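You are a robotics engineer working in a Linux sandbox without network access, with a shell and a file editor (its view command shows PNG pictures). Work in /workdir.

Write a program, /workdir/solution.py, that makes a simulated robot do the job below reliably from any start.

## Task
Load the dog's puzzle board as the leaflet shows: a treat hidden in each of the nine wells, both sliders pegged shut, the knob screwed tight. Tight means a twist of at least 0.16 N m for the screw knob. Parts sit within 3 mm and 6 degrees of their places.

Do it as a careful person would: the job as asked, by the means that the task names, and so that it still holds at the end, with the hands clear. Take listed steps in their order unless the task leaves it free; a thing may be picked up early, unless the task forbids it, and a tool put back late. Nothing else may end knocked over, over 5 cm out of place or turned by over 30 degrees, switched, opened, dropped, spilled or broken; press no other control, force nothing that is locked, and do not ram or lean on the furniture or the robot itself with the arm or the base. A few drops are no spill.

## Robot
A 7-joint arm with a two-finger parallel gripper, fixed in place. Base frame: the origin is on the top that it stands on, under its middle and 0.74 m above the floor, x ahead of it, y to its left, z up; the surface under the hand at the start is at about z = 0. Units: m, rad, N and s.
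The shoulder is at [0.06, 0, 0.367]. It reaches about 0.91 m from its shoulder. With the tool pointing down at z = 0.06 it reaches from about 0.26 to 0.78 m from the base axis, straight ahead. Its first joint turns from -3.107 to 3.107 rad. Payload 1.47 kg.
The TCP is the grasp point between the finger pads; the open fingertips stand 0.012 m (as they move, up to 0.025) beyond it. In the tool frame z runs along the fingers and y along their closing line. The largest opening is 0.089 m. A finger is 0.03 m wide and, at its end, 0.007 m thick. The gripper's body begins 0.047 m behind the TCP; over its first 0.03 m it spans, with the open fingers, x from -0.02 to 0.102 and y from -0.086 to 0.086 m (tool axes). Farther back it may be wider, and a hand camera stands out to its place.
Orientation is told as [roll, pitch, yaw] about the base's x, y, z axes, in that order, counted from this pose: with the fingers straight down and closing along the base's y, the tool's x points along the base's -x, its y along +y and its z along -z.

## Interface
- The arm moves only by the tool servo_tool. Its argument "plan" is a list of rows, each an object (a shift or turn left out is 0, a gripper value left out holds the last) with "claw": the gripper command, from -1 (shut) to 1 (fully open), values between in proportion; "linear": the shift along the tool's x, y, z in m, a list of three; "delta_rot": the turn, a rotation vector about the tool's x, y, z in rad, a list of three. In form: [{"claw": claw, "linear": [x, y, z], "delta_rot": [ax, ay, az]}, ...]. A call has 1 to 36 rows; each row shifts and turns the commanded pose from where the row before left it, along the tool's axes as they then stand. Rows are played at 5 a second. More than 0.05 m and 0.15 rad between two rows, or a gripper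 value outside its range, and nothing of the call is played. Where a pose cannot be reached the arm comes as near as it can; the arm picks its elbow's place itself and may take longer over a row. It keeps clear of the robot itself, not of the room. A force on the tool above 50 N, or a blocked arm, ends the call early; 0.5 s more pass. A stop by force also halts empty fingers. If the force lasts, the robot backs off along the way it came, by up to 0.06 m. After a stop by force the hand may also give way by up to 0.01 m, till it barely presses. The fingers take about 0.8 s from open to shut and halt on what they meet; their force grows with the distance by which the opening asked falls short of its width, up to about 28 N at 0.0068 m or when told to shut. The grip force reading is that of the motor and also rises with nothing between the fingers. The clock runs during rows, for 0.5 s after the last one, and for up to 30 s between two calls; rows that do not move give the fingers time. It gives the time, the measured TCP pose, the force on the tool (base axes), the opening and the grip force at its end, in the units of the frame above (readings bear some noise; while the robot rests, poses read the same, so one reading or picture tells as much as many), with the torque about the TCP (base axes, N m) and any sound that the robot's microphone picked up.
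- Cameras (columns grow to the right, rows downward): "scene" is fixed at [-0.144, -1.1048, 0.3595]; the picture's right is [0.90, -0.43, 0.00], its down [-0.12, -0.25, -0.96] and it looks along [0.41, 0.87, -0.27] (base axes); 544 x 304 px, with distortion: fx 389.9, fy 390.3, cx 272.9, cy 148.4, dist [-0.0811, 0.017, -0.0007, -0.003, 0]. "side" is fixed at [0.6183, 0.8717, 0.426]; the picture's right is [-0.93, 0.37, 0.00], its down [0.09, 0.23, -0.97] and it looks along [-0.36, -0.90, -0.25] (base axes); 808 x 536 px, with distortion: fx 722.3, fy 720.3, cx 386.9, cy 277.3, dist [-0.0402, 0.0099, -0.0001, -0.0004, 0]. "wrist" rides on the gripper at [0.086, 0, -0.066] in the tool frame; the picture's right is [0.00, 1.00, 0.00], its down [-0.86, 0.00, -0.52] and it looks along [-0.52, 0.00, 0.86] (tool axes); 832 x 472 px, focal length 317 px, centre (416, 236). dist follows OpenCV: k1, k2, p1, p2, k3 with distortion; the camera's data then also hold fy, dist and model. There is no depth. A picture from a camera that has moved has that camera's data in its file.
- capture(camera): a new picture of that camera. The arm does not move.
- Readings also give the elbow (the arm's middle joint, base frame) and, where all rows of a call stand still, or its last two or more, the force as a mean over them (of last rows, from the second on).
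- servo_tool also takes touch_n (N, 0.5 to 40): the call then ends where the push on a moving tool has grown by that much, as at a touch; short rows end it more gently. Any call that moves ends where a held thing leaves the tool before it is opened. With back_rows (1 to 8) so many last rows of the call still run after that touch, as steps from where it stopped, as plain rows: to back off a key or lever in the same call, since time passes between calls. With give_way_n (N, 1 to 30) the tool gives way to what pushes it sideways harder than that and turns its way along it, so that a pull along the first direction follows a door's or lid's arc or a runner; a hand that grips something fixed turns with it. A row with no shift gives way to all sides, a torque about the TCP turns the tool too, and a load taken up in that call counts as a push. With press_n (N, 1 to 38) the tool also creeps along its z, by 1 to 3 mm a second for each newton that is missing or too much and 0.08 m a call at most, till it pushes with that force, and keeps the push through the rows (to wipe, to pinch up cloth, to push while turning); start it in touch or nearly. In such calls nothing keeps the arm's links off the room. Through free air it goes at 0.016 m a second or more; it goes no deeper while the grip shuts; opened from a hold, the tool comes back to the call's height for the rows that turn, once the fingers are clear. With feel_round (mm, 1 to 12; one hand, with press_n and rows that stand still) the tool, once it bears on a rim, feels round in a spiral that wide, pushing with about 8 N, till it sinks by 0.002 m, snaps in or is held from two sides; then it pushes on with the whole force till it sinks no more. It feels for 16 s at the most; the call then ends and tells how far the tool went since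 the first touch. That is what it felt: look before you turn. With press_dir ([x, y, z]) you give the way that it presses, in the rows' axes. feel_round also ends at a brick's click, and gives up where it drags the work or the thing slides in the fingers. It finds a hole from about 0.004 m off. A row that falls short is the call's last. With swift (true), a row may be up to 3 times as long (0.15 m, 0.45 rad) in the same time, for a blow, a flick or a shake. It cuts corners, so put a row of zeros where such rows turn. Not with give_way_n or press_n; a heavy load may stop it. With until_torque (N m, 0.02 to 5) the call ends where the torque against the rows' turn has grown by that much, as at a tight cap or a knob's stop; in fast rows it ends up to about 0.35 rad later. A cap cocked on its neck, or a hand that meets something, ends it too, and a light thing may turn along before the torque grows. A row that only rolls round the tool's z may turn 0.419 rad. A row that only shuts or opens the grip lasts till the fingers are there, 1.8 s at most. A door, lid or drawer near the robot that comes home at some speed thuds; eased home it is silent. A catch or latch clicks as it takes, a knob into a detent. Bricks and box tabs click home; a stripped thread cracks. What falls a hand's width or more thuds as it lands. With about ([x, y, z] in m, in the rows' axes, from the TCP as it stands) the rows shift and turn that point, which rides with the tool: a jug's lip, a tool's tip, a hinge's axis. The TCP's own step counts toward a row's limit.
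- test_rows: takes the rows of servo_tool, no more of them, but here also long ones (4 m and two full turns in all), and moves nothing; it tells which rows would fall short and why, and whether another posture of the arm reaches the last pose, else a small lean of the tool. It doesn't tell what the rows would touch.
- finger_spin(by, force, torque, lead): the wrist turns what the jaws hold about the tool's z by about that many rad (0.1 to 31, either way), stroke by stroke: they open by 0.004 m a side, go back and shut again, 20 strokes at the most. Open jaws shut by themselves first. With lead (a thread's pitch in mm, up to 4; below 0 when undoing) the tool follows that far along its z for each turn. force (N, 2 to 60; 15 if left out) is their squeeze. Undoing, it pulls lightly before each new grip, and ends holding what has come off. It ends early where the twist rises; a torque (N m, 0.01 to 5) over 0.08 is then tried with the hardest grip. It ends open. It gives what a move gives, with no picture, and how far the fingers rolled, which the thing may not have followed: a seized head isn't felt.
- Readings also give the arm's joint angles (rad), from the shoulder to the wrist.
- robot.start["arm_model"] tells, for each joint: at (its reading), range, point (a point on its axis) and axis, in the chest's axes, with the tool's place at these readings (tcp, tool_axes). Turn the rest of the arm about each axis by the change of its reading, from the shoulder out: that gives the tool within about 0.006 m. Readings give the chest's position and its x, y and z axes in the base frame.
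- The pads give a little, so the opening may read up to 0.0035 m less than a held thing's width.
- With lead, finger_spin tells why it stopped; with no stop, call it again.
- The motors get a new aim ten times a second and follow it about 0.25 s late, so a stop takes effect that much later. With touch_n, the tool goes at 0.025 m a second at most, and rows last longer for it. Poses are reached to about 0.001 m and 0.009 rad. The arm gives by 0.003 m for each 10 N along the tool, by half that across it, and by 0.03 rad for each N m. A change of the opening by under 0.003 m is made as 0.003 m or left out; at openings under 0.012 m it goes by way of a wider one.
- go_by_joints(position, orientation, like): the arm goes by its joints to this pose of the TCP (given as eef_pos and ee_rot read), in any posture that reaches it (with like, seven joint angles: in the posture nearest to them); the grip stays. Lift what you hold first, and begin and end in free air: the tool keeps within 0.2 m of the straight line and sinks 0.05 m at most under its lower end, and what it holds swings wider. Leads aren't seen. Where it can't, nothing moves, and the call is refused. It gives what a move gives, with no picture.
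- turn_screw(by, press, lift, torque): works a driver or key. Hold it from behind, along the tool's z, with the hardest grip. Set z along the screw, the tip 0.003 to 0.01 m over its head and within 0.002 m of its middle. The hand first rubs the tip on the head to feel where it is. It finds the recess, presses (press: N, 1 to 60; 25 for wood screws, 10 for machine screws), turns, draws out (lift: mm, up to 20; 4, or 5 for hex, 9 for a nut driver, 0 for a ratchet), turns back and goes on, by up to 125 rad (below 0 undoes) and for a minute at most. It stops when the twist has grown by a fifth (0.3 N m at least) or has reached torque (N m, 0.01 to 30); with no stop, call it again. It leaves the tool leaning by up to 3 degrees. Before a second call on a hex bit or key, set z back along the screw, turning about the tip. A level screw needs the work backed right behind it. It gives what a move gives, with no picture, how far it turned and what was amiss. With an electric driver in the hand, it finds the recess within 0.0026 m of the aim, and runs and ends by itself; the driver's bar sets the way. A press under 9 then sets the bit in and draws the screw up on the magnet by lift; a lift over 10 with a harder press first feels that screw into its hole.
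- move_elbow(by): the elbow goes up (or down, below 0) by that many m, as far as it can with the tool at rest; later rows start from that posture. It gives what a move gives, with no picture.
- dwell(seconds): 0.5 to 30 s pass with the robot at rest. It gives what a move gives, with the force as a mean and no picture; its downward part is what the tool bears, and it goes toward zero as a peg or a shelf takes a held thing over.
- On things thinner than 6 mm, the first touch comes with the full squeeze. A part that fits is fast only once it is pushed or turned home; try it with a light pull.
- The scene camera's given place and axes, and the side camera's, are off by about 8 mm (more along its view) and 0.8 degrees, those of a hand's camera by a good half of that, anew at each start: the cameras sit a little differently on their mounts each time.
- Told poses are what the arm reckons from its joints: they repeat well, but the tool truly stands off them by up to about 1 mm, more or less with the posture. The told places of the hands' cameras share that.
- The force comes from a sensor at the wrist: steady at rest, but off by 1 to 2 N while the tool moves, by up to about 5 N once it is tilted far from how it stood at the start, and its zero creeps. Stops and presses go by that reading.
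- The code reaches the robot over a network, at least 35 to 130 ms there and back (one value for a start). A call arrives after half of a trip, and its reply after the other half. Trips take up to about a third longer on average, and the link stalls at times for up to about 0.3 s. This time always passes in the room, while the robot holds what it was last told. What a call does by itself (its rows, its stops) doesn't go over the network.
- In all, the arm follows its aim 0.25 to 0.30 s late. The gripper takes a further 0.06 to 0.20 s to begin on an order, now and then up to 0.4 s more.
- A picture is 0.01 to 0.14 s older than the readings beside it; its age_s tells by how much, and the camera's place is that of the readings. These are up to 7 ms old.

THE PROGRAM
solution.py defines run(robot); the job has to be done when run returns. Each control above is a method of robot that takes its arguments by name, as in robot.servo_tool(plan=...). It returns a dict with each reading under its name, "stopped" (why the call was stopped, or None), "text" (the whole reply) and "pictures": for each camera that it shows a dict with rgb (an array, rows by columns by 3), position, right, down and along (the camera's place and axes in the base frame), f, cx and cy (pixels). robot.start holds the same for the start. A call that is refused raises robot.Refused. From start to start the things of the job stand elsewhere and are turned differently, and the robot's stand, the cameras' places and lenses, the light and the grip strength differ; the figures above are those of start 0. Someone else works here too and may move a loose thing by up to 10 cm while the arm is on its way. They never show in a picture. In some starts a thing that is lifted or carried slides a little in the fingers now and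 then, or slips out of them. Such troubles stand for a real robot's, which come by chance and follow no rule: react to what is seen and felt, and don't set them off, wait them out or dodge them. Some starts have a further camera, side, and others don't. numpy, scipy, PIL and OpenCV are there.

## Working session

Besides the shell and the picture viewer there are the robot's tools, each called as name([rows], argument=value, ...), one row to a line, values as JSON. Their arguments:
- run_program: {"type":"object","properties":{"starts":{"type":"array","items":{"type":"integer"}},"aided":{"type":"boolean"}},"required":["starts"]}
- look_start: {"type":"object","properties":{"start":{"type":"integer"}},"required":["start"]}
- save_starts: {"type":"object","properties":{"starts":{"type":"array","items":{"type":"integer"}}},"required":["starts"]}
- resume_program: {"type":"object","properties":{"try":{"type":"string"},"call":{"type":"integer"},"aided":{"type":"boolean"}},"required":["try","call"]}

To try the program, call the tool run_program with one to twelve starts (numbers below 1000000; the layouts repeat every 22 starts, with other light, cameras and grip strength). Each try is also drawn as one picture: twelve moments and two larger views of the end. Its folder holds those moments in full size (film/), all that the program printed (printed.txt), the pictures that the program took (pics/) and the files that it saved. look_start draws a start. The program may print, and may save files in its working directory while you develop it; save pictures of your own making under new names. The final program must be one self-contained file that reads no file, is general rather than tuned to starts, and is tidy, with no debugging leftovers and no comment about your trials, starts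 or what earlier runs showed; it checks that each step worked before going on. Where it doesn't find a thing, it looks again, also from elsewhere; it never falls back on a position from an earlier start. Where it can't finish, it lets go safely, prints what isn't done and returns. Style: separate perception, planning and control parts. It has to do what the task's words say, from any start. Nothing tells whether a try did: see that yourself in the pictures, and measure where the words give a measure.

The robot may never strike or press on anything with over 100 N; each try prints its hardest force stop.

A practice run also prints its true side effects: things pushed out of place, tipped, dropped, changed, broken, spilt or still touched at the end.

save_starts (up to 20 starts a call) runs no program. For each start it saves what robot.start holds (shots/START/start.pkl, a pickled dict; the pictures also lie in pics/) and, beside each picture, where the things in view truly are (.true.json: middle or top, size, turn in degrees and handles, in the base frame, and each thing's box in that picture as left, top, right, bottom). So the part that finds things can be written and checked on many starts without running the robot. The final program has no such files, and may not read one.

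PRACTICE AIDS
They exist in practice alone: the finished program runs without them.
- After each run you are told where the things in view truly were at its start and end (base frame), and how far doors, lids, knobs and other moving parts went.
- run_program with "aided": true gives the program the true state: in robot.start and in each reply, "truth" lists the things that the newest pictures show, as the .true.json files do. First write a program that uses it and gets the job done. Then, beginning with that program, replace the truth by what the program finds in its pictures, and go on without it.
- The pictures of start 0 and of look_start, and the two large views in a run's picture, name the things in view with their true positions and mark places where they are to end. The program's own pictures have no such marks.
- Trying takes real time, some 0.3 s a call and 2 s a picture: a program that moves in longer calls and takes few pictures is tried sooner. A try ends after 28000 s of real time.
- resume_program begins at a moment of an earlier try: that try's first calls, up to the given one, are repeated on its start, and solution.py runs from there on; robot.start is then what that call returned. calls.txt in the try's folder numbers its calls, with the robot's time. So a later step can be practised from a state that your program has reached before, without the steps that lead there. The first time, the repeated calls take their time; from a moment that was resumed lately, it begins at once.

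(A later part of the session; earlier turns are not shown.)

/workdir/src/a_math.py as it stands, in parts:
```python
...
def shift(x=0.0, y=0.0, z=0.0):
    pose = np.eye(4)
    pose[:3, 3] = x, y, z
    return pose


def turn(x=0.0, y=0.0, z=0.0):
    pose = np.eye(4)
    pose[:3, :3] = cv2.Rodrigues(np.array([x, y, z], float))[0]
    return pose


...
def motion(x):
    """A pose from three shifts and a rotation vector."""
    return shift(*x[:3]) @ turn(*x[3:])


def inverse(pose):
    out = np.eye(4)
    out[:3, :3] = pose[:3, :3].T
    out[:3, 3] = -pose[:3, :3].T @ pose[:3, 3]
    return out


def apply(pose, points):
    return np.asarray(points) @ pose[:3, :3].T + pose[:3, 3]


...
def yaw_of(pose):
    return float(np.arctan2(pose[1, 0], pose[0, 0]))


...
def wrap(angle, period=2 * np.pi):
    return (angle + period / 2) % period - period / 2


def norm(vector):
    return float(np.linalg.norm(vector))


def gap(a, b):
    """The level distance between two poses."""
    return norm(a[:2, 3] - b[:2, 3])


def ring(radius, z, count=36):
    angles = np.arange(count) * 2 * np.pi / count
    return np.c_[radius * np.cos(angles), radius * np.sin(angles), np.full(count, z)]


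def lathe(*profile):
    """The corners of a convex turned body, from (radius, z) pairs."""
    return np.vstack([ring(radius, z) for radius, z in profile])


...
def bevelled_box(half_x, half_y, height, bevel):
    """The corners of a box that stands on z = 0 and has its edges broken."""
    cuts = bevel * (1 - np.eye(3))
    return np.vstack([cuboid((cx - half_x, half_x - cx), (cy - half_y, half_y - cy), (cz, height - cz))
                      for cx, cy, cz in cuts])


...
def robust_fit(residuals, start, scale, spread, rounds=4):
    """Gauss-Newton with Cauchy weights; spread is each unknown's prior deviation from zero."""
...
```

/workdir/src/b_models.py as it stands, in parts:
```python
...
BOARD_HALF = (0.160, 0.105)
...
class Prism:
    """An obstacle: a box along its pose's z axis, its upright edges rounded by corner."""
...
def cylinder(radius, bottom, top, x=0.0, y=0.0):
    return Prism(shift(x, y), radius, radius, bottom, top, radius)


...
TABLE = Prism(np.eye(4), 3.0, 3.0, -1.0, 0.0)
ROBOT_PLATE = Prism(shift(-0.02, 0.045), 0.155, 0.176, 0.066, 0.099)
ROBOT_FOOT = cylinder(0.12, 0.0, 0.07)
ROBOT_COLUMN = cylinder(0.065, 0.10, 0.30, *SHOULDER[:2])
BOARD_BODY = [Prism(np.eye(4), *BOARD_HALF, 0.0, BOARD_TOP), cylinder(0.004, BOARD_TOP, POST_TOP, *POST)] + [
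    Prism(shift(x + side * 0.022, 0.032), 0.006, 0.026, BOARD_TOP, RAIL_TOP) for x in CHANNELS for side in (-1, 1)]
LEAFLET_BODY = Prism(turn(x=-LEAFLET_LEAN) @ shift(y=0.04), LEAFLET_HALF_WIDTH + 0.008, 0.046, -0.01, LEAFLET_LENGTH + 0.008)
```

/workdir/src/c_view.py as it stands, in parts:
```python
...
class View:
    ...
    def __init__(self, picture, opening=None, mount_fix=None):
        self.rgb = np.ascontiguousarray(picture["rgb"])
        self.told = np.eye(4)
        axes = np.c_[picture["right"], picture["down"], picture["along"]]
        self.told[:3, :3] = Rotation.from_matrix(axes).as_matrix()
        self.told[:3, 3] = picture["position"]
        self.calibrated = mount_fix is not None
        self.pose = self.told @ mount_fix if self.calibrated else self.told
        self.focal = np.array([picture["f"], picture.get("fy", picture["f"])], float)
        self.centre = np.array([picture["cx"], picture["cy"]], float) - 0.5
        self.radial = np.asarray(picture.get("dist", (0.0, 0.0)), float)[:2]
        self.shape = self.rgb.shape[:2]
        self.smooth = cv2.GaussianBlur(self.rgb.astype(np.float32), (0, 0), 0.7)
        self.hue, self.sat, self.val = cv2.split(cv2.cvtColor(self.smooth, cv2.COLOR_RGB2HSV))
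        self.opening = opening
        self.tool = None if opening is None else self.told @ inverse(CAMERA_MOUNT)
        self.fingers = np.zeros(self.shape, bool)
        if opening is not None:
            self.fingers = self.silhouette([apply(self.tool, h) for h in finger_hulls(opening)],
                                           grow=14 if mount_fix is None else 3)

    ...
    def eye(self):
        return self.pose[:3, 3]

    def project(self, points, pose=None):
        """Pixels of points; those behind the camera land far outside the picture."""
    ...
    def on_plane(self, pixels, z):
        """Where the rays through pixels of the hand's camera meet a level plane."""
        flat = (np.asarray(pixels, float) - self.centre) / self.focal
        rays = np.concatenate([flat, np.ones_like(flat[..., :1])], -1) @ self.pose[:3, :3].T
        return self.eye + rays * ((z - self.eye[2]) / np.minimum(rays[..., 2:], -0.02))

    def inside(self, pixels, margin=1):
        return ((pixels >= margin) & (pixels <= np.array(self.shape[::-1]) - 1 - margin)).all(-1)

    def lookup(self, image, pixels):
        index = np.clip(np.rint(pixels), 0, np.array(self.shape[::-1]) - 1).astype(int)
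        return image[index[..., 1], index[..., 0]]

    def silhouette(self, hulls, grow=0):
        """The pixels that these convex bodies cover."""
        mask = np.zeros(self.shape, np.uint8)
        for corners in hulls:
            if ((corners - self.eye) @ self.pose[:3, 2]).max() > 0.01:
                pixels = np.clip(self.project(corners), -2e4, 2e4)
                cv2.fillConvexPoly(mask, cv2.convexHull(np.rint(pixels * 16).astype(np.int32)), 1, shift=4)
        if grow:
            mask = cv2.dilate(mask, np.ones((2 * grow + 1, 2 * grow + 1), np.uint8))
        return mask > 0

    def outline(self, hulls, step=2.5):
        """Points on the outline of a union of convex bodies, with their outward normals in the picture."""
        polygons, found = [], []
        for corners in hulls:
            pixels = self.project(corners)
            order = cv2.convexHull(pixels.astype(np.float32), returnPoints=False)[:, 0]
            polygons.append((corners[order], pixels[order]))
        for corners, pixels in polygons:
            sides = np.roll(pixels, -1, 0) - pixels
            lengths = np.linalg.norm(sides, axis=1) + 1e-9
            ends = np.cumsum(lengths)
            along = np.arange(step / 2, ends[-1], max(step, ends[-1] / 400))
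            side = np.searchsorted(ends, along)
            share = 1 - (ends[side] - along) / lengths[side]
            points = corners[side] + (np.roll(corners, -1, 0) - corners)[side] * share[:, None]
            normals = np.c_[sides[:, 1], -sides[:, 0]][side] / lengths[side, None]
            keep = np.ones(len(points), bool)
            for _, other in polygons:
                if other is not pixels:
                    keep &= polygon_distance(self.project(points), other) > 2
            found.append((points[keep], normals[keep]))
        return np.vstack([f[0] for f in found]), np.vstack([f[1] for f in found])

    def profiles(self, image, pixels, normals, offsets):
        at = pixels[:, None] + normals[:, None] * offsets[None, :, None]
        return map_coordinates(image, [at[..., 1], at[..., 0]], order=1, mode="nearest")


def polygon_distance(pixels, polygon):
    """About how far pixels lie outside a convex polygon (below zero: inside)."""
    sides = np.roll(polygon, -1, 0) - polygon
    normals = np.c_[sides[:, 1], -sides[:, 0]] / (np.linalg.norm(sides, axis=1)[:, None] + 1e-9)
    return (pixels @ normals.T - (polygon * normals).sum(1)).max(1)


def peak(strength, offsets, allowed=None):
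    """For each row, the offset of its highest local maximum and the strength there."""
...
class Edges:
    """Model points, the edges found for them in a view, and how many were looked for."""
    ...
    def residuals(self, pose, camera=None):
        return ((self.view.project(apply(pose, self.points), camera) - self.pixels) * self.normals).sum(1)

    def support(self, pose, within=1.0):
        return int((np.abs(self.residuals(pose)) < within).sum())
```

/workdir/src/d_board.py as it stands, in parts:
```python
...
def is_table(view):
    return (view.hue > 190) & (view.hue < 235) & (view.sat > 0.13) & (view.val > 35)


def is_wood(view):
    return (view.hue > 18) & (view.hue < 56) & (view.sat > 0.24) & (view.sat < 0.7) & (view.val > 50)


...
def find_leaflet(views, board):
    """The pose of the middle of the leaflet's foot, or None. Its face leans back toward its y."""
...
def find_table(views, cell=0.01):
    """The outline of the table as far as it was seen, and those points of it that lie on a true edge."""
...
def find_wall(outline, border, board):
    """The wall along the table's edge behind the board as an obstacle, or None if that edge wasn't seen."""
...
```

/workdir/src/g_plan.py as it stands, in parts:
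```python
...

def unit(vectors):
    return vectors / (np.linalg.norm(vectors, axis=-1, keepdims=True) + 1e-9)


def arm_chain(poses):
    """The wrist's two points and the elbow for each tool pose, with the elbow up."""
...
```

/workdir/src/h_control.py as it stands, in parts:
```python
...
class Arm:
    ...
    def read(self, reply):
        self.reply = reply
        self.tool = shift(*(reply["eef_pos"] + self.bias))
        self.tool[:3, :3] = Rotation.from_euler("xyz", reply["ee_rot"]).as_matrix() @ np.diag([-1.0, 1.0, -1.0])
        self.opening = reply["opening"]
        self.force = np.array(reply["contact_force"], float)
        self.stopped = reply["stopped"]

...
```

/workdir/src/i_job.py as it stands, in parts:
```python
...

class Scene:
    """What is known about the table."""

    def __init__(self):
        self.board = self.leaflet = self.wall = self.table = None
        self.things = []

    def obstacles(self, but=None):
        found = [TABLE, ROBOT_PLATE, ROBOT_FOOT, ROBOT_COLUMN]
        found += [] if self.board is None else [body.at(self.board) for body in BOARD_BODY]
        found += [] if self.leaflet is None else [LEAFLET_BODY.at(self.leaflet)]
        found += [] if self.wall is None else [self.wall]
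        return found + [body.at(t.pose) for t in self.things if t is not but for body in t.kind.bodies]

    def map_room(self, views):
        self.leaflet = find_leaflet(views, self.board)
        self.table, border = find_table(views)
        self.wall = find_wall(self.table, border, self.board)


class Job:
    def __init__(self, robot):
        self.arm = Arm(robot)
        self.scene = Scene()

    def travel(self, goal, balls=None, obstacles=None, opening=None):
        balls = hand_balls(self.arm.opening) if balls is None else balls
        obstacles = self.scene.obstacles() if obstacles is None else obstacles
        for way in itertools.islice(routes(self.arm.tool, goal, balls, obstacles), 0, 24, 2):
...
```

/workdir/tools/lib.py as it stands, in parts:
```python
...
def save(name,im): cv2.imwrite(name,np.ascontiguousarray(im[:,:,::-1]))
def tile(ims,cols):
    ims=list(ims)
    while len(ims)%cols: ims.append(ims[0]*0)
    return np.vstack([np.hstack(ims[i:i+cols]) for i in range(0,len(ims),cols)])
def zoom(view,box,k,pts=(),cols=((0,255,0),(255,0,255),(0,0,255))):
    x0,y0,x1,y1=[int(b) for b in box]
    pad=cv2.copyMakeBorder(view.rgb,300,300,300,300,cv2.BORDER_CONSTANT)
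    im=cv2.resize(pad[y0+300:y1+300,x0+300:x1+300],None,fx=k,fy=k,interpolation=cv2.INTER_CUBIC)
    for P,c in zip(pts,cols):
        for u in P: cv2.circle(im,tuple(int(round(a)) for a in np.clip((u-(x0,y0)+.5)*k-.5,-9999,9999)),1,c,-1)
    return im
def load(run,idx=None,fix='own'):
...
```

View /tmp/a.png

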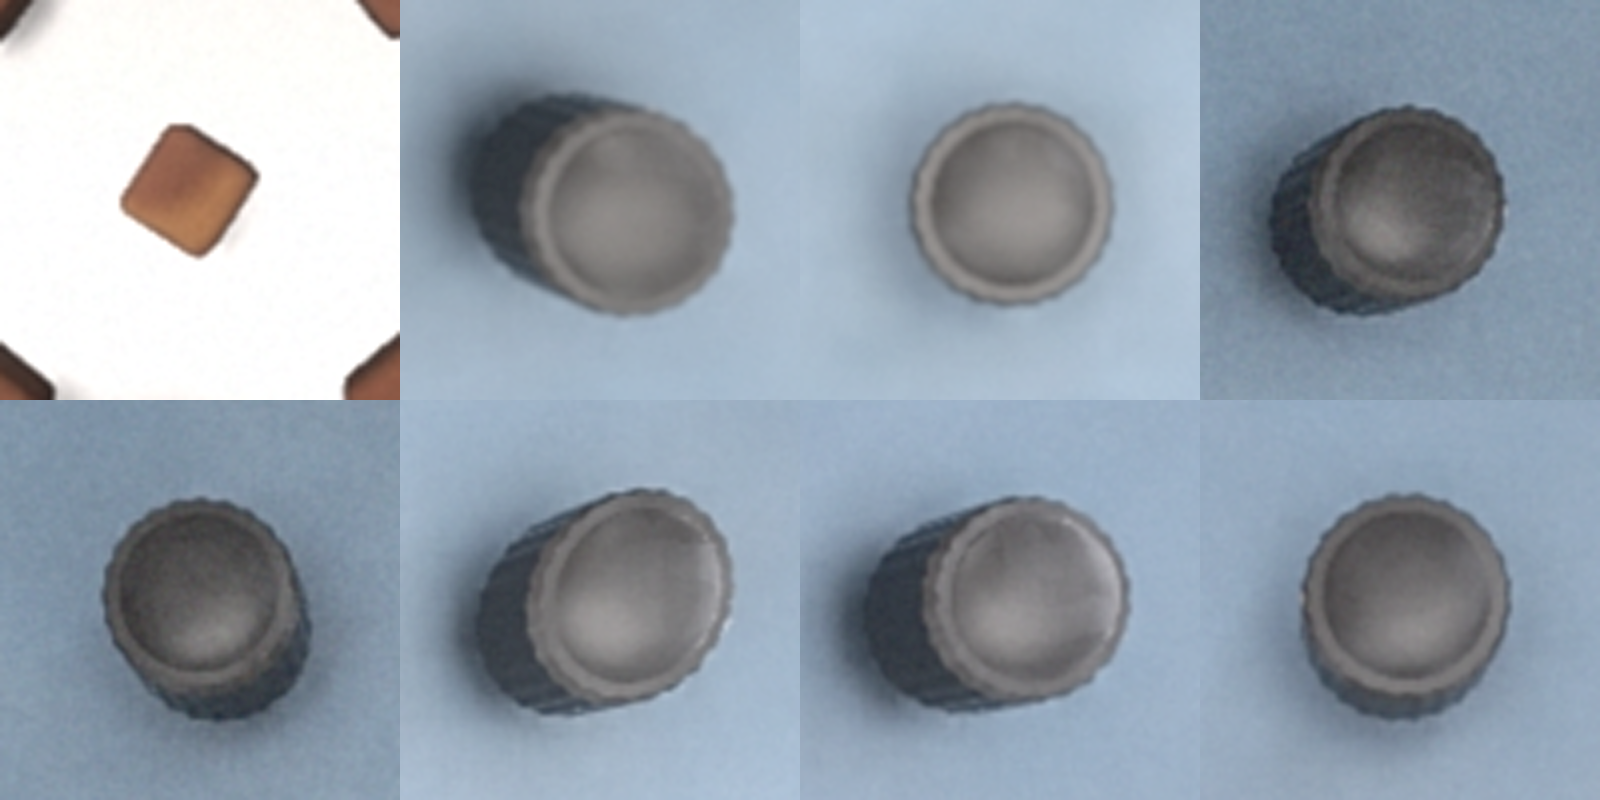

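```bash
cd /workdir && cat >> src/b_models.py <<'E'


@dataclass(eq=False)
class Kind:
    """A sort of part. Its frame has the origin under its middle as it stands upright."""
    name: str
    hulls: list
    bodies: list
    period: float  # the turn about z after which it looks the same; 0 for a round part
    widths: tuple  # what the jaws close on, along its x and its y; None where they can't
    tips: float  # the height of the fingertips in a grip
    lowest_tip: float  # no corner of a leaning finger may go lower
    bore: float = 0.0

    @property
    def corners(self):
        return np.vstack(self.hulls)

    @property
    def height(self):
        return self.corners[:, 2].max()

    def at(self, pose):
        return [apply(pose, hull) for hull in self.hulls]


def block_body(half_x, half_y, height):
    return Prism(np.eye(4), half_x, half_y, 0.0, height)


TREAT = Kind("treat", [bevelled_box(0.008, 0.008, 0.016, 0.0017)], [block_body(0.008, 0.008, 0.016)],
             np.pi / 2, (0.016, 0.016), 0.0085, 0.002)
SLIDER = Kind("slider", [bevelled_box(0.0205, 0.0205, 0.0085, 0.0009), lathe((0.008, 0.0085), (0.008, 0.031))],
              [block_body(0.0205, 0.0205, 0.0085), cylinder(0.008, 0.0, 0.031)], np.pi / 2, (0.016, 0.016), 0.016, 0.015)
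PEG = Kind("peg", [lathe((0.0064, 0.0), (0.0079, 0.0015), (0.0079, 0.050))], [cylinder(0.0079, 0.0, 0.050)],
           0.0, (0.0158,), 0.036, 0.035)
BAR = Kind("bar", [bevelled_box(0.055, 0.018, 0.010, 0.001)], [block_body(0.055, 0.018, 0.010)],
           np.pi, (None, 0.036), 0.003, 0.002, bore=0.0047)
KNOB = Kind("knob", [lathe((0.015, 0.0), (0.015, 0.015))], [cylinder(0.015, 0.0, 0.015)], 0.0, (0.030,), 0.005, 0.003)
BLOCK = Kind("block", [bevelled_box(0.0305, 0.0175, 0.026, 0.0012)], [block_body(0.0305, 0.0175, 0.026)],
             np.pi, (0.061, 0.035), 0.012, 0.010)
CUP = Kind("cup", [lathe((0.020, 0.0), (0.0219, 0.0019), (0.0219, 0.024), (0.019, 0.028)),
                   lathe((0.008, 0.028), (0.008, 0.048))],
           [cylinder(0.0219, 0.0, 0.028), cylinder(0.008, 0.0, 0.048)], 0.0, (0.016,), 0.032, 0.030)
KINDS = (CUP, BLOCK, BAR, SLIDER, PEG, KNOB, TREAT)
TRAY_FLOOR = 0.004


@dataclass(eq=False)
class Thing:
    kind: Kind
    pose: np.ndarray
E
python3 - <<'E'
p='/workdir/src/c_view.py';s=open(p).read()
a=s.index('    def silhouette');b=s.index('    def outline')
s=s[:a]+'''    def silhouette(self, hulls, grow=0):
        """The pixels that these convex bodies cover."""
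        mask = np.zeros(self.shape, np.uint8)
        for corners in hulls:
            if ((corners - self.eye) @ self.pose[:3, 2]).max() > 0.01:
                fill_hull(mask, self.project(corners))
        return grown(mask, grow)

    def stencil(self, hulls):
        """A silhouette cut to its own box, with the pixel of that box's first corner."""
        pixels = [np.clip(self.project(corners), -300, 1200) for corners in hulls]
        low, high = np.floor(np.vstack(pixels).min(0)).astype(int), np.ceil(np.vstack(pixels).max(0)).astype(int)
        mask = np.zeros((high - low + 1)[::-1], np.uint8)
        for corners in pixels:
            fill_hull(mask, corners - low)
        return mask, low

    def tinted(self, hues, saturations, least_value=35):
        hue = wrap(self.hue - 100, 360) + 100
        return ((hue > hues[0]) & (hue < hues[1]) & (self.sat > saturations[0]) & (self.sat <= saturations[1])
                & (self.val > least_value))

'''+s[b:]
s=s.replace('''def polygon_distance(''','''def fill_hull(mask, pixels):
    corners = np.rint(np.clip(pixels, -2e4, 2e4) * 16).astype(np.int32)
    cv2.fillConvexPoly(mask, cv2.convexHull(corners), 1, shift=4)


def grown(mask, by):
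    """A mask widened by so many pixels, or narrowed where that is below zero."""
    change = cv2.dilate if by >= 0 else cv2.erode
    return change(mask.astype(np.uint8), np.ones((2 * abs(by) + 1,) * 2, np.uint8)) > 0


def crop(image, low, size):
    """The box of an image that begins at the pixel low, with zeros beyond the image's border."""
    centre = low + (np.asarray(size) - 1) / 2
    move = np.array([[1.0, 0.0, -low[0]], [0.0, 1.0, -low[1]]])
    return cv2.warpAffine(image, move, (int(size[0]), int(size[1])), flags=cv2.INTER_NEAREST)


def polygon_distance(''').replace('''    centre = low + (np.asarray(size) - 1) / 2
''','')
s=s.replace('''        self.opening = opening
''','''        self.masks = {}
        self.opening = opening
''')
open(p,'w').write(s)
p='/workdir/src/d_board.py';s=open(p).read()
s=s.replace("return (view.hue > 190) & (view.hue < 235) & (view.sat > 0.13) & (view.val > 35)","return view.tinted((190, 235), (0.13, 1))")
s=s.replace("return (view.hue > 18) & (view.hue < 56) & (view.sat > 0.24) & (view.sat < 0.7) & (view.val > 50)","return view.tinted((18, 56), (0.22, 0.7), 50)")
open(p,'w').write(s)
E
cat > src/e_parts.py <<'E'


# =============================================================================
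# Perception: the loose parts
# =============================================================================

def colour_of(view, kind):
    """The pixels that have this kind's colour, with the holes in their patches filled."""
    if kind not in view.masks:
        table = view.tinted((190, 235), (0.13, 0.42))
        hue, sat, val = ([np.median(c[table]) for c in (view.hue, view.sat, view.val)] if table.sum() > 3000
                         else (211, 0.29, np.percentile(view.val, 60)))
        if kind is BLOCK:
            mask = view.tinted((205, 240), (0.3, 1)) & ((view.sat - sat) / 0.13 + (view.hue - hue) / 8 > 1.2)
        elif kind is KNOB:
            mask = (view.sat < 0.15) & (view.val < 0.85 * val) | (view.sat < 0.4) & (view.val < 0.36 * val)
            mask &= ~view.fingers
        else:
            mask = view.tinted(*{CUP: ((-14, 9), (0.48, 1)), BAR: ((16, 29.5), (0.54, 1), 70), PEG: ((41, 62), (0.42, 1), 70),
                                 SLIDER: ((95, 165), (0.2, 1)), TREAT: ((6, 26), (0.35, 0.68), 30)}[kind])
        contours, _ = cv2.findContours(grown(grown(mask, -1), 1).astype(np.uint8), cv2.RETR_EXTERNAL, cv2.CHAIN_APPROX_SIMPLE)
        view.masks[kind] = cv2.drawContours(np.zeros(view.shape, np.uint8), contours, -1, 1, cv2.FILLED) > 0
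    return view.masks[kind]


def part_edges(view, kind, pose, reach, hidden):
    """Looks for the step from the part's colour to its surroundings along its outline and its bore."""
    points, normals = view.outline(kind.at(pose))
    rim = np.zeros(len(points), bool)
    if kind.bore:
        circle = apply(pose, ring(kind.bore, kind.height if pose[2, 2] > 0 else 0.0, 48))
        along = view.project(np.roll(circle, -1, 0)) - view.project(np.roll(circle, 1, 0))
        inward = unit(np.c_[along[:, 1], -along[:, 0]])
        inward *= np.sign(((view.project(circle).mean(0) - view.project(circle)) * inward).sum(1))[:, None]
        points, normals, rim = np.vstack([points, circle]), np.vstack([normals, inward]), np.r_[rim, np.ones(48, bool)]
    pixels = view.project(points)
    seen = view.inside(pixels, reach + 2) & ~view.lookup(hidden, pixels) & ~view.lookup(hidden, pixels + 2 * normals)
    points, pixels, normals, rim = points[seen], pixels[seen], normals[seen], rim[seen]
    offsets = np.arange(-reach - 2.5, reach + 2.6, 0.5)
    colours = np.stack([view.profiles(view.smooth[..., c], pixels, normals, offsets) for c in range(3)])
    step = np.linalg.norm(colours[..., 2:-6] - colours[..., 6:-2], axis=0)
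    member = view.profiles(colour_of(view, kind).astype(np.float32), pixels, normals, offsets)
    leaves = (member[:, :-8] - member[:, 8:] > 0.3) | rim[:, None]
    offset, strength = peak(step, offsets[4:-4], np.where(leaves, 1.0, 0.3 if reach <= 2 else 0.0))
    good = strength > 10
    return Edges(view, apply(inverse(pose), points[good]), (pixels + normals * offset[:, None])[good], normals[good],
                 int(seen.sum()))


def fit_part(view, kind, pose, hidden, frame, spread, reaches):
    """A part's pose moved onto its edges, and the share of its visible outline that agrees.

    spread tells how far the part may shift along and turn about the axes of frame.
    """
    local, total = inverse(frame) @ pose, np.zeros(6)
    for reach in reaches:
        edges = part_edges(view, kind, frame @ motion(total) @ local, reach, hidden)
        if len(edges.points) < 8:
            return pose, 0.0
        noise = max(1, reach / 2) * max(1, np.sqrt(len(edges.points) / 40))
        total = robust_fit(lambda x: edges.residuals(frame @ motion(x) @ local) / noise, total,
                           max(0.6, reach / 3) / noise, spread, 3)
    pose = frame @ motion(total) @ local
    return pose, edges.support(pose, 1.3) / edges.sought


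def fit_resting(view, kind, pose, hidden):
    return fit_part(view, kind, pose, hidden, shift(*pose[:3, 3]), (0.02, 0.02, 1e-6, 1e-6, 1e-6, 0.3), (6, 3, 2))


def coverage(view, kind, pose, hidden):
    """How much of a part at this pose would be in sight, and how much of that has its colour."""
    stencil, low = view.stencil(kind.at(pose))
    shown = crop((~hidden).astype(np.uint8), low, stencil.shape[::-1]) & stencil
    coloured = crop(colour_of(view, kind).astype(np.uint8), low, stencil.shape[::-1]) & shown
    return shown.sum() / stencil.sum(), coloured.sum() / max(shown.sum(), 1)


def resting_poses(kind):
    """The ways in which a part is looked for, each with its lowest point at z = 0."""
    yaws = np.arange(0, kind.period, np.pi / 20) if kind.period else [0.0]
    return [turn(z=yaw) for yaw in yaws]


def match_part(view, kind, evidence, pixel, floor):
    """The resting pose near a pixel whose silhouette gathers the most evidence."""
    def put(rest, pixel):
        middle = apply(rest, (0, 0, kind.height / 2))
        return shift(*(view.on_plane(pixel, floor + middle[2]) - middle)) @ rest

    def slide(rest, pixel, share):
        stencil, low = view.stencil(kind.at(put(rest, pixel)))
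        size = np.array(stencil.shape[::-1])
        play = np.ceil(size * share).astype(int) + 2
        scores = cv2.matchTemplate(crop(evidence, low - play, size + 2 * play), stencil.astype(np.float32), cv2.TM_CCORR)
        pull = np.hypot(*np.meshgrid(*(np.arange(-p, p + 1) for p in play)))
        _, score, _, at = cv2.minMaxLoc(scores - 0.3 * pull)
        return score, rest, pixel + at - play

    _, rest, pixel = max((slide(rest, pixel, 0.6) for rest in resting_poses(kind)), key=lambda match: match[0])
    return put(rest, slide(rest, pixel, 0.15)[2])


def find_parts(view, kind, hidden, floor_at):
    """Poses of the parts of a kind in a view. floor_at(pixel, kind) gives the height of what is under one."""
    others = np.any([colour_of(view, other) for other in (CUP, BLOCK, SLIDER, PEG) if other is not kind], axis=0)
    left, found = colour_of(view, kind) & ~hidden, []
    hidden = hidden | others & ~left
    evidence = np.where(left, 1.0, np.where(hidden, -0.05, -1.0)).astype(np.float32)
    count, labels, stats, _ = cv2.connectedComponentsWithStats(left.astype(np.uint8))
    for label in 1 + np.flatnonzero(stats[1:, cv2.CC_STAT_AREA] > 30):
        patch = labels == label
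        for _ in range(3):
            depth = cv2.distanceTransform(patch.astype(np.uint8), cv2.DIST_L2, 3)
            pixel = np.array(cv2.minMaxLoc(depth)[3], float)
            floor = floor_at(pixel, kind)
            area = view.stencil(kind.at(shift(*view.on_plane(pixel, floor))))[0].sum()
            if not 0.3 * area < patch.sum() < 4 * area:
                break
            pose, agreement = fit_resting(view, kind, match_part(view, kind, evidence, pixel, floor), hidden)
            shown, coloured = coverage(view, kind, pose, hidden)
            covered = view.silhouette(kind.at(pose), 2)
            if shown > 0.55 and coloured > 0.7 and agreement > 0.6:
                found.append(pose)
                evidence[covered] = -0.05
            patch = grown(grown(patch & ~covered, -2), 2)
            if not patch.any():
                break
    return found
E
python3 - <<'E'
p='/workdir/src/g_plan.py';s=open(p).read()
u='''def unit(vectors):
    return vectors / (np.linalg.norm(vectors, axis=-1, keepdims=True) + 1e-9)


'''
s=s.replace(u,'');open(p,'w').write(s)
p='/workdir/src/a_math.py';s=open(p).read()
s=s.replace('def gap(a, b):',u+'def gap(a, b):');open(p,'w').write(s)
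p='/workdir/src/i_job.py';s=open(p).read()
a=s.index('class Scene');b=s.index('class Job')
open(p,'w').write(s[:a]+s[b:])
E
cat > src/f_scene.py <<'E'


# =============================================================================
# Perception: what is known about the table
# =============================================================================

class Scene:
    def __init__(self):
        self.board = self.leaflet = self.wall = self.table = None
        self.loose = []
        self.placed = []  # their poses are in the board's frame

    def obstacles(self, but=None):
        found = [TABLE, ROBOT_PLATE, ROBOT_FOOT, ROBOT_COLUMN]
        found += [] if self.board is None else [body.at(self.board) for body in BOARD_BODY]
        found += [] if self.leaflet is None else [LEAFLET_BODY.at(self.leaflet)]
        found += [] if self.wall is None else [self.wall]
        found += [body.at(self.board @ t.pose) for t in self.placed if t is not but for body in t.kind.bodies]
        return found + [body.at(t.pose) for t in self.loose if t is not but for body in t.kind.bodies]

    def map_room(self, views):
        self.leaflet = find_leaflet(views, self.board)
        self.table, border = find_table(views)
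        self.wall = find_wall(self.table, border, self.board)

    def fixtures(self, view):
        """The pixels that the robot and the leaflet cover."""
        bodies = [ROBOT_PLATE, ROBOT_FOOT, ROBOT_COLUMN]
        hulls = [body.corners() for body in bodies]
        if self.leaflet is not None:
            hulls.append(LEAFLET_BODY.at(self.leaflet).corners())
        return view.fingers | view.silhouette(hulls, 2)

    def on_board(self, points, margin=0.0):
        return (np.abs(apply(inverse(self.board), points)[..., :2]) < np.add(BOARD_HALF, margin)).all(-1)

    def notice(self, view, held=None):
        """Brings the loose things up to date: adds the new, moves the moved and forgets the vanished."""
        hidden = self.fixtures(view) | view.silhouette([BOARD_BODY[0].at(self.board).corners()], 1)
        hidden |= view.silhouette([h for t in self.placed for h in t.kind.at(self.board @ t.pose)], 3)
        if held is not None:
            hidden |= view.silhouette(held.kind.at(held.pose), 8)
        table = is_table(view)

        def floor_at(pixel, kind):
            if kind is not TREAT:
                return 0.0
            around = view.project(view.on_plane(pixel, 0.01) + ring(0.022, 0.0))
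            return 0.0 if view.lookup(table, around).mean() > 0.5 else TRAY_FLOOR

        for kind in KINDS:
            poses = [p for p in find_parts(view, kind, hidden, floor_at)
                     if polygon_distance(p[None, :2, 3], self.table) < 0.02 and norm(p[:3, 3] - view.eye) < 0.7]
            for thing in [t for t in self.loose if t.kind is kind]:
                shown, coloured = coverage(view, kind, thing.pose, hidden)
                distances = [gap(pose, thing.pose) for pose in poses]
                if min(distances, default=1) < 0.016:
                    thing.pose = poses.pop(int(np.argmin(distances)))
                elif shown > 0.7 and coloured < 0.3:
                    self.loose.remove(thing)
            self.loose += [Thing(kind, pose) for pose in poses]
            hidden = hidden | view.silhouette([h for t in self.loose if t.kind is kind for h in kind.at(t.pose)], 2)
E
cat > tools/e1.py <<'E'
exec(open('/workdir/tools/lib.py').read())
NAMES={'liver treat':TREAT,'cover cup':CUP,'bone block':BLOCK,'slider lid':SLIDER}
SC={}
for run in sys.argv[1:]:
    V=load(run,fix='last');sc=Scene();sc.board=V[-1].info['board'];sc.map_room(V[:4])
    tr={}
    for v in V:
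        for t in v.info['truth']:
            if t['name'] in NAMES: tr[tuple(t['centre'])]=t
    o=run[9:]+' ';t0=time.time()
    for i,v in enumerate(V):
        sc.notice(v)
        if i in(3,6,len(V)-1): o+=''.join(str(min(sum(t.kind is k for t in sc.loose),99))+',' for k in KINDS)+' '
    for k in NAMES.values():
        E=[]
        for t in tr.values():
            if NAMES[t['name']] is k:
                c=[x for x in sc.loose if x.kind is k]
                if not c: continue
                x=min(c,key=lambda x:norm(x.pose[:2,3]-t['centre'][:2]))
                E.append((norm(x.pose[:2,3]-t['centre'][:2])*1e3,abs(np.degrees(wrap(yaw_of(x.pose)-np.radians(t['yaw']),k.period))) if k.period else 0))
        o+=f' {k.name} {np.max(E,0).round(1)}' if E else ''
    print(o,round((time.time()-t0)/len(V),2))
    SC[run]=[(t.kind.name,t.pose) for t in sc.loose]
pickle.dump(SC,open('/tmp/sc.pkl','wb'))
E
python3 tools/e1.py runs/008_*
```

```text
start12 3,2,1,2,0,1,0, 3,2,1,2,0,1,1, 3,2,1,2,2,1,8,  treat [46.   3.2] cup [0.9 0. ] block [0.5 0.8] slider [0.8 0. ] 0.23
start17 3,2,1,2,0,1,0, 3,2,1,2,0,0,6, 3,2,1,2,1,1,7,  treat [45.4 20.9] cup [1.9 0. ] block [1.7 0.4] slider [1.7 0.1] 0.21
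start20 3,2,1,2,0,1,0, 3,2,1,2,0,1,3, 3,2,1,2,1,1,5,  treat [65.3 29.9] cup [2.1 0. ] block [1.4 0.4] slider [0.7 0.1] 0.21
start21 3,2,1,2,0,1,0, 3,2,1,2,0,1,5, 3,2,1,2,2,1,9,  treat [1.6 1.8] cup [2. 0.] block [1.  0.4] slider [0.7 0.4] 0.2
start3 3,2,1,2,0,0,0, 3,2,1,2,1,0,5, 3,2,1,2,2,1,8,  treat [45.9  9.3] cup [1.4 0. ] block [1.4 0.1] slider [2.  0.5] 0.22
start5 3,2,1,2,0,1,0, 3,2,1,2,1,1,7, 3,2,1,2,2,1,9,  treat [1.6 2.4] cup [3.5 0. ] block [2.8 0.4] slider [0.8 0.2] 0.21
start7 3,2,1,2,0,0,0, 3,2,1,2,0,0,6, 3,2,1,2,2,0,8,  treat [46.6  7.3] cup [0.6 0. ] block [0.8 0.5] slider [0.3 0.4] 0.22
start9 3,2,1,2,2,1,0, 3,2,1,2,2,1,2, 3,2,1,2,2,1,9,  treat [1.  1.9] cup [1.2 0. ] block [1.  0.6] slider [0.8 0.3] 0.27
```

```bash
cd /workdir && cat > /tmp/c.py <<'E'
exec(open('/workdir/tools/lib.py').read())
ims=[]
_f=fit_resting
def fit_resting(view,kind,pose,hidden):
    p,a=_f(view,kind,pose,hidden)
    c=view.project(apply(p,(0,0,kind.height/2)))
    if kind in (PEG,TREAT,KNOB) and sum(k is kind for k,_ in ims)<6:
        e=part_edges(view,kind,p,2,hidden)
        z=zoom(view,(c[0]-25,c[1]-25,c[0]+25,c[1]+25),5,[view.project(view.outline(kind.at(p))[0]),e.pixels])[:250,:250].copy()
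        cv2.putText(z,f'{kind.name} {a:.2f} '+'%.2f %.2f'%coverage(view,kind,p,hidden),(2,14),0,.5,(255,0,0),1)
        ims.append((kind,z))
    return p,a
for run in ('runs/008_start7','runs/008_start3'):
    V=load(run,fix='last');sc=Scene();sc.board=V[-1].info['board'];sc.map_room(V[:4])
    for v in V[1:4]: sc.notice(v)
save('/tmp/a.png',tile([z for k,z in ims],6))
E
python3 /tmp/c.py
```

```text
Traceback (most recent call last):
  File "/tmp/c.py", line 16, in <module>
    save('/tmp/a.png',tile([z for k,z in ims],6))
                      ~~~~^^^^^^^^^^^^^^^^^^^^^^
  File "<string>", line 8, in tile
ValueError: all the input array dimensions except for the concatenation axis must match exactly, but along dimension 1, the array at index 0 has size 1500 and the array at index 2 has size 1495
```

View /tmp/a.png

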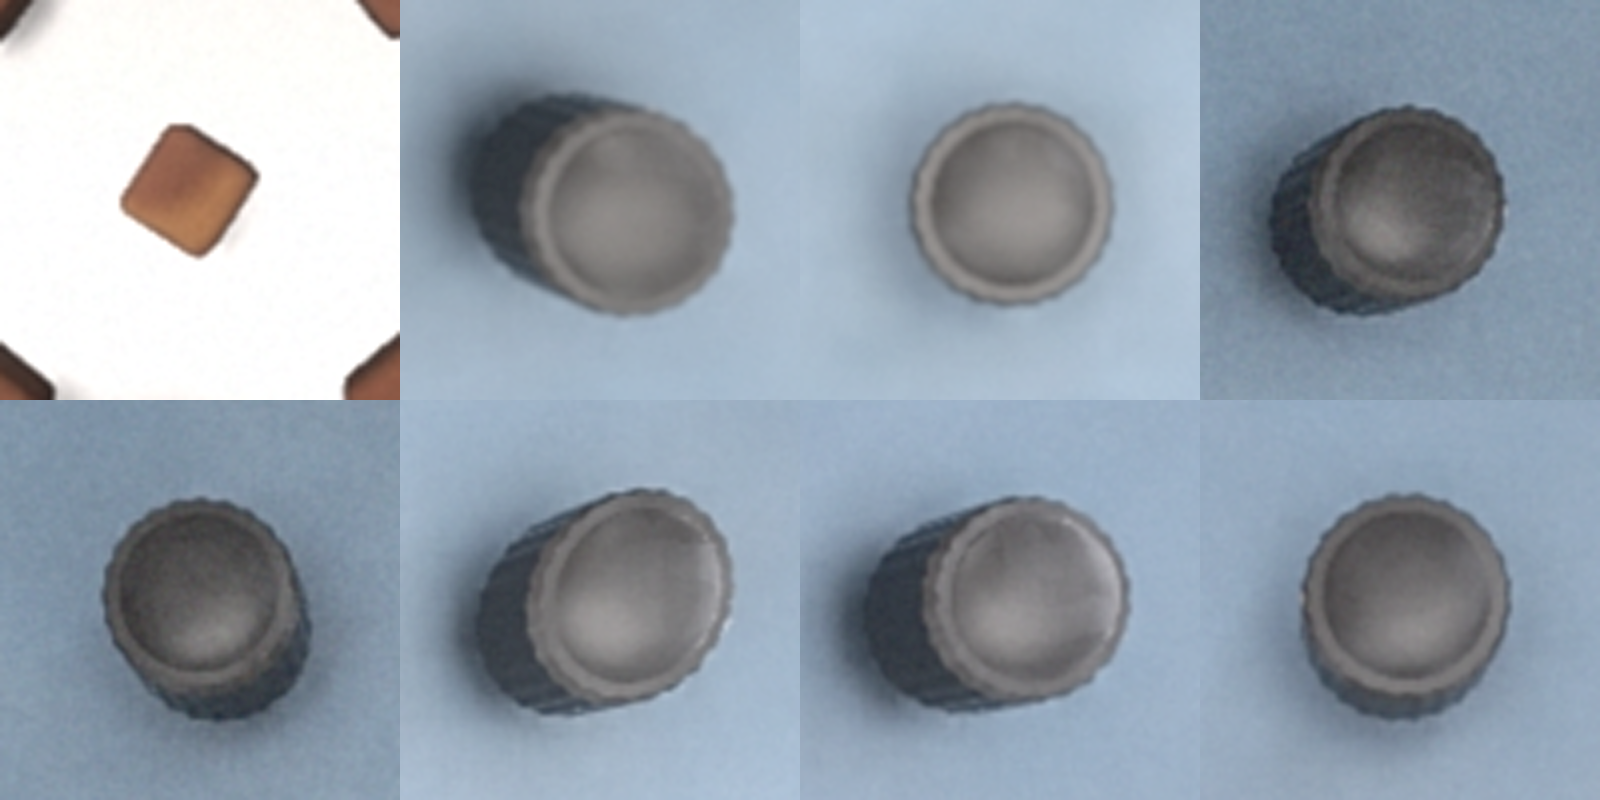

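```bash
cd /workdir && sed -i 's/    x0,y0,x1,y1=\[int(b) for b in box\]/    x0,y0=int(box[0]),int(box[1]);x1,y1=x0+int(round(box[2]-box[0])),y0+int(round(box[3]-box[1]))/' tools/lib.py && python3 /tmp/c.py
```

```text
(no output)
```

View /tmp/a.png

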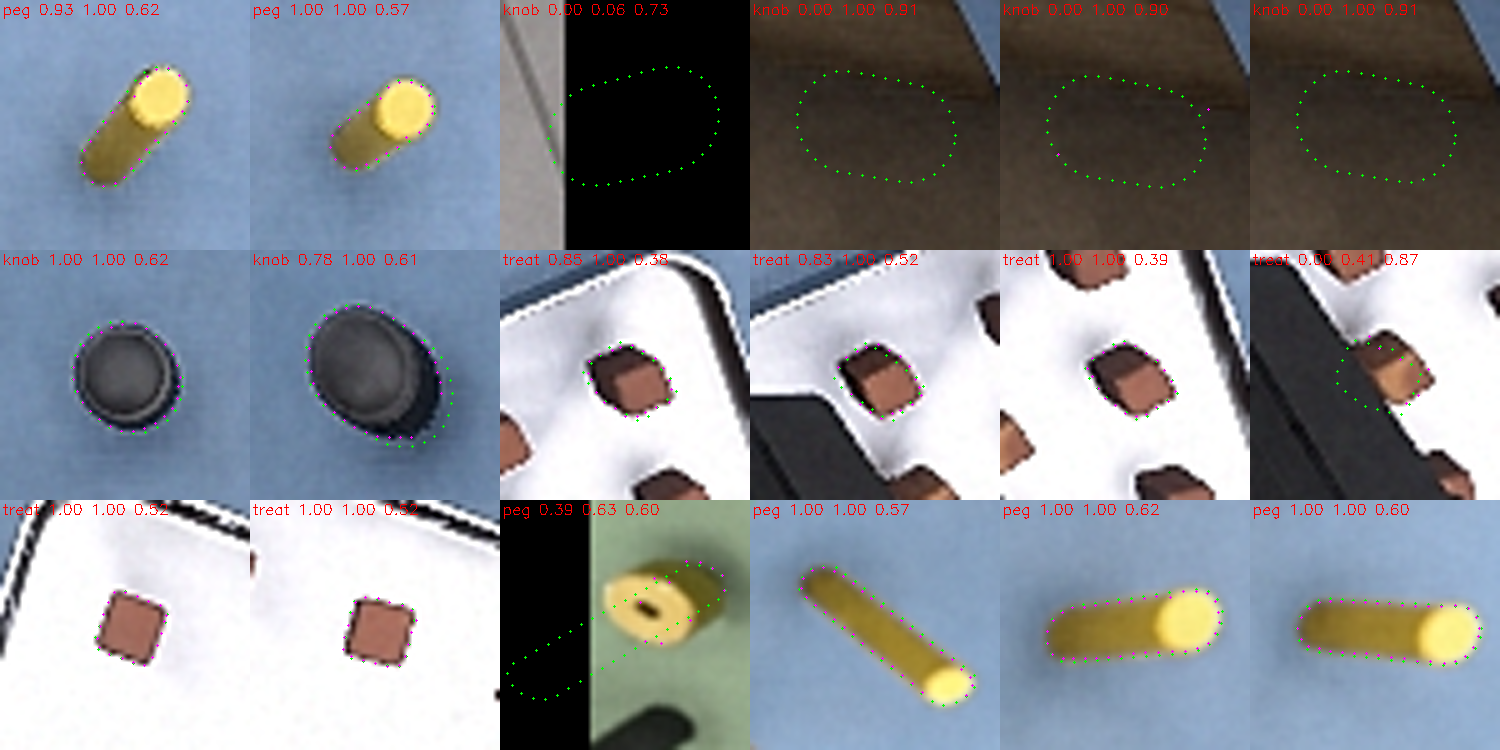

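```bash
cd /workdir && python3 - <<'E'
p='/workdir/src/e_parts.py';s=open(p).read()
s=s.replace("coloured = crop(colour_of(view, kind).astype(np.uint8), low, stencil.shape[::-1]) & shown","coloured = grown(crop(colour_of(view, kind).astype(np.uint8), low, stencil.shape[::-1]), 1) & shown")
s=s.replace("TREAT: ((6, 26), (0.35, 0.68), 30)}","TREAT: ((2, 26), (0.27, 0.68), 28)}")
s=s.replace("PEG: ((41, 62), (0.42, 1), 70)","PEG: ((41, 64), (0.36, 1), 60)")
s=s.replace("coloured > 0.7 and","coloured > 0.62 and")
s=s.replace("if not 0.3 * area < patch.sum() < 4 * area:","if not 0.25 * area < patch.sum() < 4 * area:")
open(p,'w').write(s)
E
python3 tools/e1.py runs/008_*
cat > /tmp/d.py <<'E'
exec(open('/workdir/tools/lib.py').read())
from scipy.optimize import least_squares
SC=pickle.load(open('/tmp/sc.pkl','rb'))
VV={r:load(r,fix='last') for r in SC}
def fitdims(kind,make,p0):
    p=np.array(p0,float)
    obs=[]
    for r,L in SC.items():
        for n,pose in L:
            if n!=kind.name: continue
            for v in VV[r][1:]:
                hid=v.fingers|v.silhouette([ROBOT_PLATE.corners()])
                sh,co=coverage(v,kind,pose,hid)
                if sh>.9 and co>.6 and norm(v.eye-pose[:3,3])<.4: obs.append([v,pose,hid])
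    for it in range(3):
        kind.hulls=make(p);E=[]
        for o in obs:
            q,a=fit_resting(o[0],kind,o[1],o[2]);b=kind.bore;kind.bore=0
            if a>.4: o[1]=q;E.append((o[0],q,part_edges(o[0],kind,q,2,o[2])))
            kind.bore=b
        def res(x):
            H=np.vstack(make(x[:len(p)]*1e-3));out=[]
            for i,(v,q,e) in enumerate(E):
                d=x[len(p)+3*i:len(p)+3*i+3]*1e-3
                P=v.project(apply(shift(d[0],d[1])@q@turn(z=d[2]*10),H))
                out.append((P@e.normals.T).max(0)-(e.pixels*e.normals).sum(1))
            return np.concatenate(out+[x[len(p):]*1e-2])
        s=least_squares(res,np.r_[p*1e3,np.zeros(3*len(E))],loss='soft_l1',f_scale=.4,max_nfev=15,diff_step=None)
        p=s.x[:len(p)]*1e-3
    print(kind.name,len(E),(p*1e3).round(2),np.abs(s.fun).mean().round(2))
fitdims(KNOB,lambda p:[lathe((p[0],0),(p[1],p[2]))],(.0145,.0145,.013))
fitdims(BAR,lambda p:[bevelled_box(p[0],p[1],p[2],p[3])],(.055,.018,.010,.001))
fitdims(BLOCK,lambda p:[bevelled_box(p[0],p[1],p[2],p[3])],(.0305,.0175,.026,.001))
fitdims(PEG,lambda p:[lathe((p[0]-p[2],0),(p[0],p[2]),(p[0],p[1]-p[3]),(p[0]-p[3],p[1]))],(.0079,.05,.0015,.0005))
E
python3 /tmp/d.py
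```

```text
start12 3,2,1,2,2,1,9, 3,2,1,2,2,1,9, 3,2,1,2,2,1,9,  treat [1.4 7.8] cup [0.9 0. ] block [0.5 0.8] slider [0.8 0. ] 0.23
start17 3,2,1,2,2,1,9, 3,2,1,2,2,1,9, 3,2,1,2,2,1,9,  treat [1.1 4.3] cup [1.9 0. ] block [1.7 0.4] slider [1.7 0.1] 0.22
start20 3,2,1,2,1,1,9, 3,2,1,2,1,1,9, 3,2,1,2,1,1,9,  treat [1.8 4.6] cup [2.1 0. ] block [1.4 0.4] slider [0.7 0.1] 0.21
start21 3,2,1,2,2,2,9, 3,2,1,2,2,2,9, 3,2,1,2,2,2,9,  treat [1.6 1.7] cup [2. 0.] block [1.  0.4] slider [0.7 0.4] 0.2
start3 3,2,1,2,2,1,9, 3,2,1,2,2,1,10, 3,2,1,2,2,1,10,  treat [ 1.  36.3] cup [1.4 0. ] block [1.4 0.1] slider [2.  0.5] 0.22
start5 3,2,1,2,2,1,9, 3,2,1,2,2,1,9, 3,2,1,2,2,1,9,  treat [1.6 2.1] cup [3.5 0. ] block [2.8 0.4] slider [0.8 0.2] 0.21
start7 3,2,1,2,2,1,9, 3,2,1,2,2,1,9, 3,2,1,2,2,1,9,  treat [ 2.  15.8] cup [0.6 0. ] block [0.8 0.5] slider [0.3 0.4] 0.21
start9 3,2,1,2,2,1,9, 3,2,1,2,2,1,9, 3,2,1,2,2,1,9,  treat [1.  1.6] cup [1.2 0. ] block [1.  0.6] slider [0.8 0.3] 0.27
knob 14 [15.03 15.32  9.34] 0.21
bar 0 [47.14  0.83 -0.17 -7.33] nan
block 34 [30.34 17.23 24.85 -0.  ] 0.39
peg 22 [ 7.78 49.95  0.99  0.99] 0.24/tmp/d.py:30: RuntimeWarning: Mean of empty slice.
  print(kind.name,len(E),(p*1e3).round(2),np.abs(s.fun).mean().round(2))
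numpy/_core/_methods.py:144: RuntimeWarning: invalid value encountered in scalar divide
  ret = ret.dtype.type(ret / rcount)
```

```bash
cd /workdir && sed -i '/^fitdims/d' /tmp/d.py && cat >> /tmp/d.py <<'E'
fitdims(BAR,lambda p:[bevelled_box(p[0],p[1],p[2],.0008)],(.055,.018,.010))
ims=[]
for r,L in SC.items():
    for n,pose in L:
        for v in VV[r][4:]:
            k={'bar':BAR,'knob':KNOB}.get(n)
            if k is None: continue
            sh,co=coverage(v,k,pose,v.fingers);d=unit(v.eye-pose[:3,3])
            if sh>.9 and co>.6 and d[2]<(.62 if k is KNOB else .9) and norm(v.eye-pose[:3,3])<.33 and sum(a==n for a,_ in ims)<(4 if k is KNOB else 2):
                c=v.project(pose[:3,3]);q,_=fit_resting(v,k,pose,v.fingers);h=40 if k is KNOB else 100
                z=zoom(v,(c[0]-h,c[1]-h,c[0]+h,c[1]+h),200/h,[v.project(view_pts) for view_pts in [v.outline(k.at(q),6)[0]]+([apply(q,ring(k.bore,k.height,12))] if k.bore else [])]);ims.append((n,(255*(z/255)**.7).astype(np.uint8)));print(r,n,d[2].round(2))
save('/tmp/a.png',tile([z for _,z in sorted(ims,key=lambda a:a[0])],3))
E
python3 /tmp/d.py
```

```text
bar 1 [53.67 15.89 12.82] 0.43Traceback (most recent call last):
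  File "/tmp/d.py", line 42, in <module>
    save('/tmp/a.png',tile([z for _,z in sorted(ims,key=lambda a:a[0])],3))
                      ~~~~^^^^^^^^^^^^^^^^^^^^^^^^^^^^^^^^^^^^^^^^^^^^^^^^
  File "<string>", line 8, in tile
    return _nx.concatenate(arrs, 0, dtype=dtype, casting=casting)
           ~~~~~~~~~~~~~~~^^^^^^^^^^^^^^^^^^^^^^^^^^^^^^^^^^^^^^^
ValueError: need at least one array to concatenate
```

```bash
cd /workdir && sed -i 's/bevelled_box(0.055, 0.018, 0.010, 0.001)\], \[block_body(0.055, 0.018, 0.010)/bevelled_box(0.054, 0.016, 0.012, 0.0008)], [block_body(0.054, 0.016, 0.012)/; s/(None, 0.036), 0.003/(None, 0.032), 0.004/; s/lathe((0.015, 0.0), (0.015, 0.015))\], \[cylinder(0.015, 0.0, 0.015)\], 0.0, (0.030,), 0.005, 0.003/lathe((0.0151, 0.0), (0.0151, 0.010))], [cylinder(0.0151, 0.0, 0.010)], 0.0, (0.030,), 0.003, 0.002/' src/b_models.py && python3 tools/e1.py runs/008_* >/dev/null; sed -i 's/norm(v.eye-pose\[:3,3\])<.4:/norm(v.eye-pose[:3,3])<.55:/; s/(.055,.018,.010)/(.054,.016,.012)/; s/(.62 if k is KNOB else .9) and norm(v.eye-pose\[:3,3\])<.33/(.75 if k is KNOB else 1) and norm(v.eye-pose[:3,3])<.36/' /tmp/d.py; python3 /tmp/d.py
```

```text
bar 16 [54.15 16.59 12.73] 0.27
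runs/008_start12 knob 0.74
runs/008_start20 knob 0.75
runs/008_start3 knob 0.69
```

View /tmp/a.png

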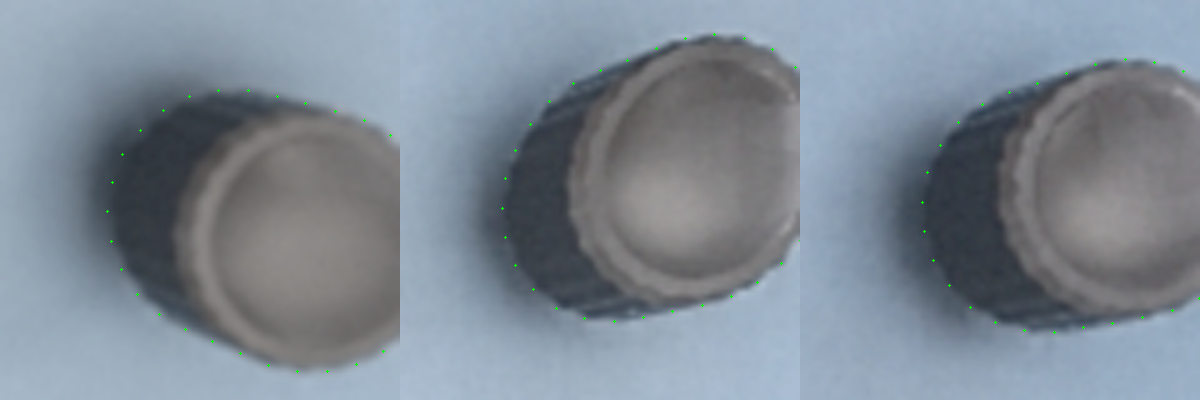

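```bash
cd /workdir && cat > /tmp/d2.py <<'E'
exec(open('/workdir/tools/lib.py').read())
SC=pickle.load(open('/tmp/sc.pkl','rb'))
for r,L in SC.items():
    V=load(r,fix='last');o=r[9:]
    for n,pose in L:
        k={'knob':KNOB,'bar':BAR,'peg':PEG,'block':BLOCK}.get(n)
        if k is None: continue
        A=np.zeros((3,3));b=np.zeros(3);c=0
        for v in V[1:]:
            P=[p for p in find_parts(v,k,v.fingers,lambda *a:0.0) if gap(p,pose)<.02]
            if P and coverage(v,k,P[0],v.fingers)[0]>.95:
                m=apply(P[0],(0,0,k.height/2));d=unit(m-v.eye);M=(np.eye(3)-np.outer(d,d))/norm(m-v.eye)**2;A+=M;b+=M@m;c+=1
        if c>2: o+=f' {n}({c}) {np.linalg.solve(A,b)[2]*1e3-k.height*500:.1f}'
    print(o)
E
python3 /tmp/d2.py
```

```text
start12 block(5) -0.3 block(4) -1.4 peg(5) -1.7 peg(4) -1.1 knob(6) 4.5
start17 bar(3) 0.1 block(3) 0.2 block(3) 0.2 peg(4) -1.2 knob(4) 5.4
start20 block(4) -0.9 peg(3) -0.5 block(4) -0.7 knob(4) 4.6
start21 block(3) 0.5 peg(3) -1.0 bar(3) 0.3
start3 block(5) -0.4 block(5) -0.6 bar(3) -0.4 peg(5) 0.1 peg(3) -0.3 knob(3) 5.5
start5 block(3) -1.0 block(3) -0.8 bar(3) 0.8 peg(3) -1.2 knob(5) 4.3
start7 block(6) -0.1 block(4) -0.6 peg(3) -1.5 knob(3) 4.7
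start9 block(4) 0.6 block(6) 0.3 peg(6) -0.7 bar(4) -0.6
```

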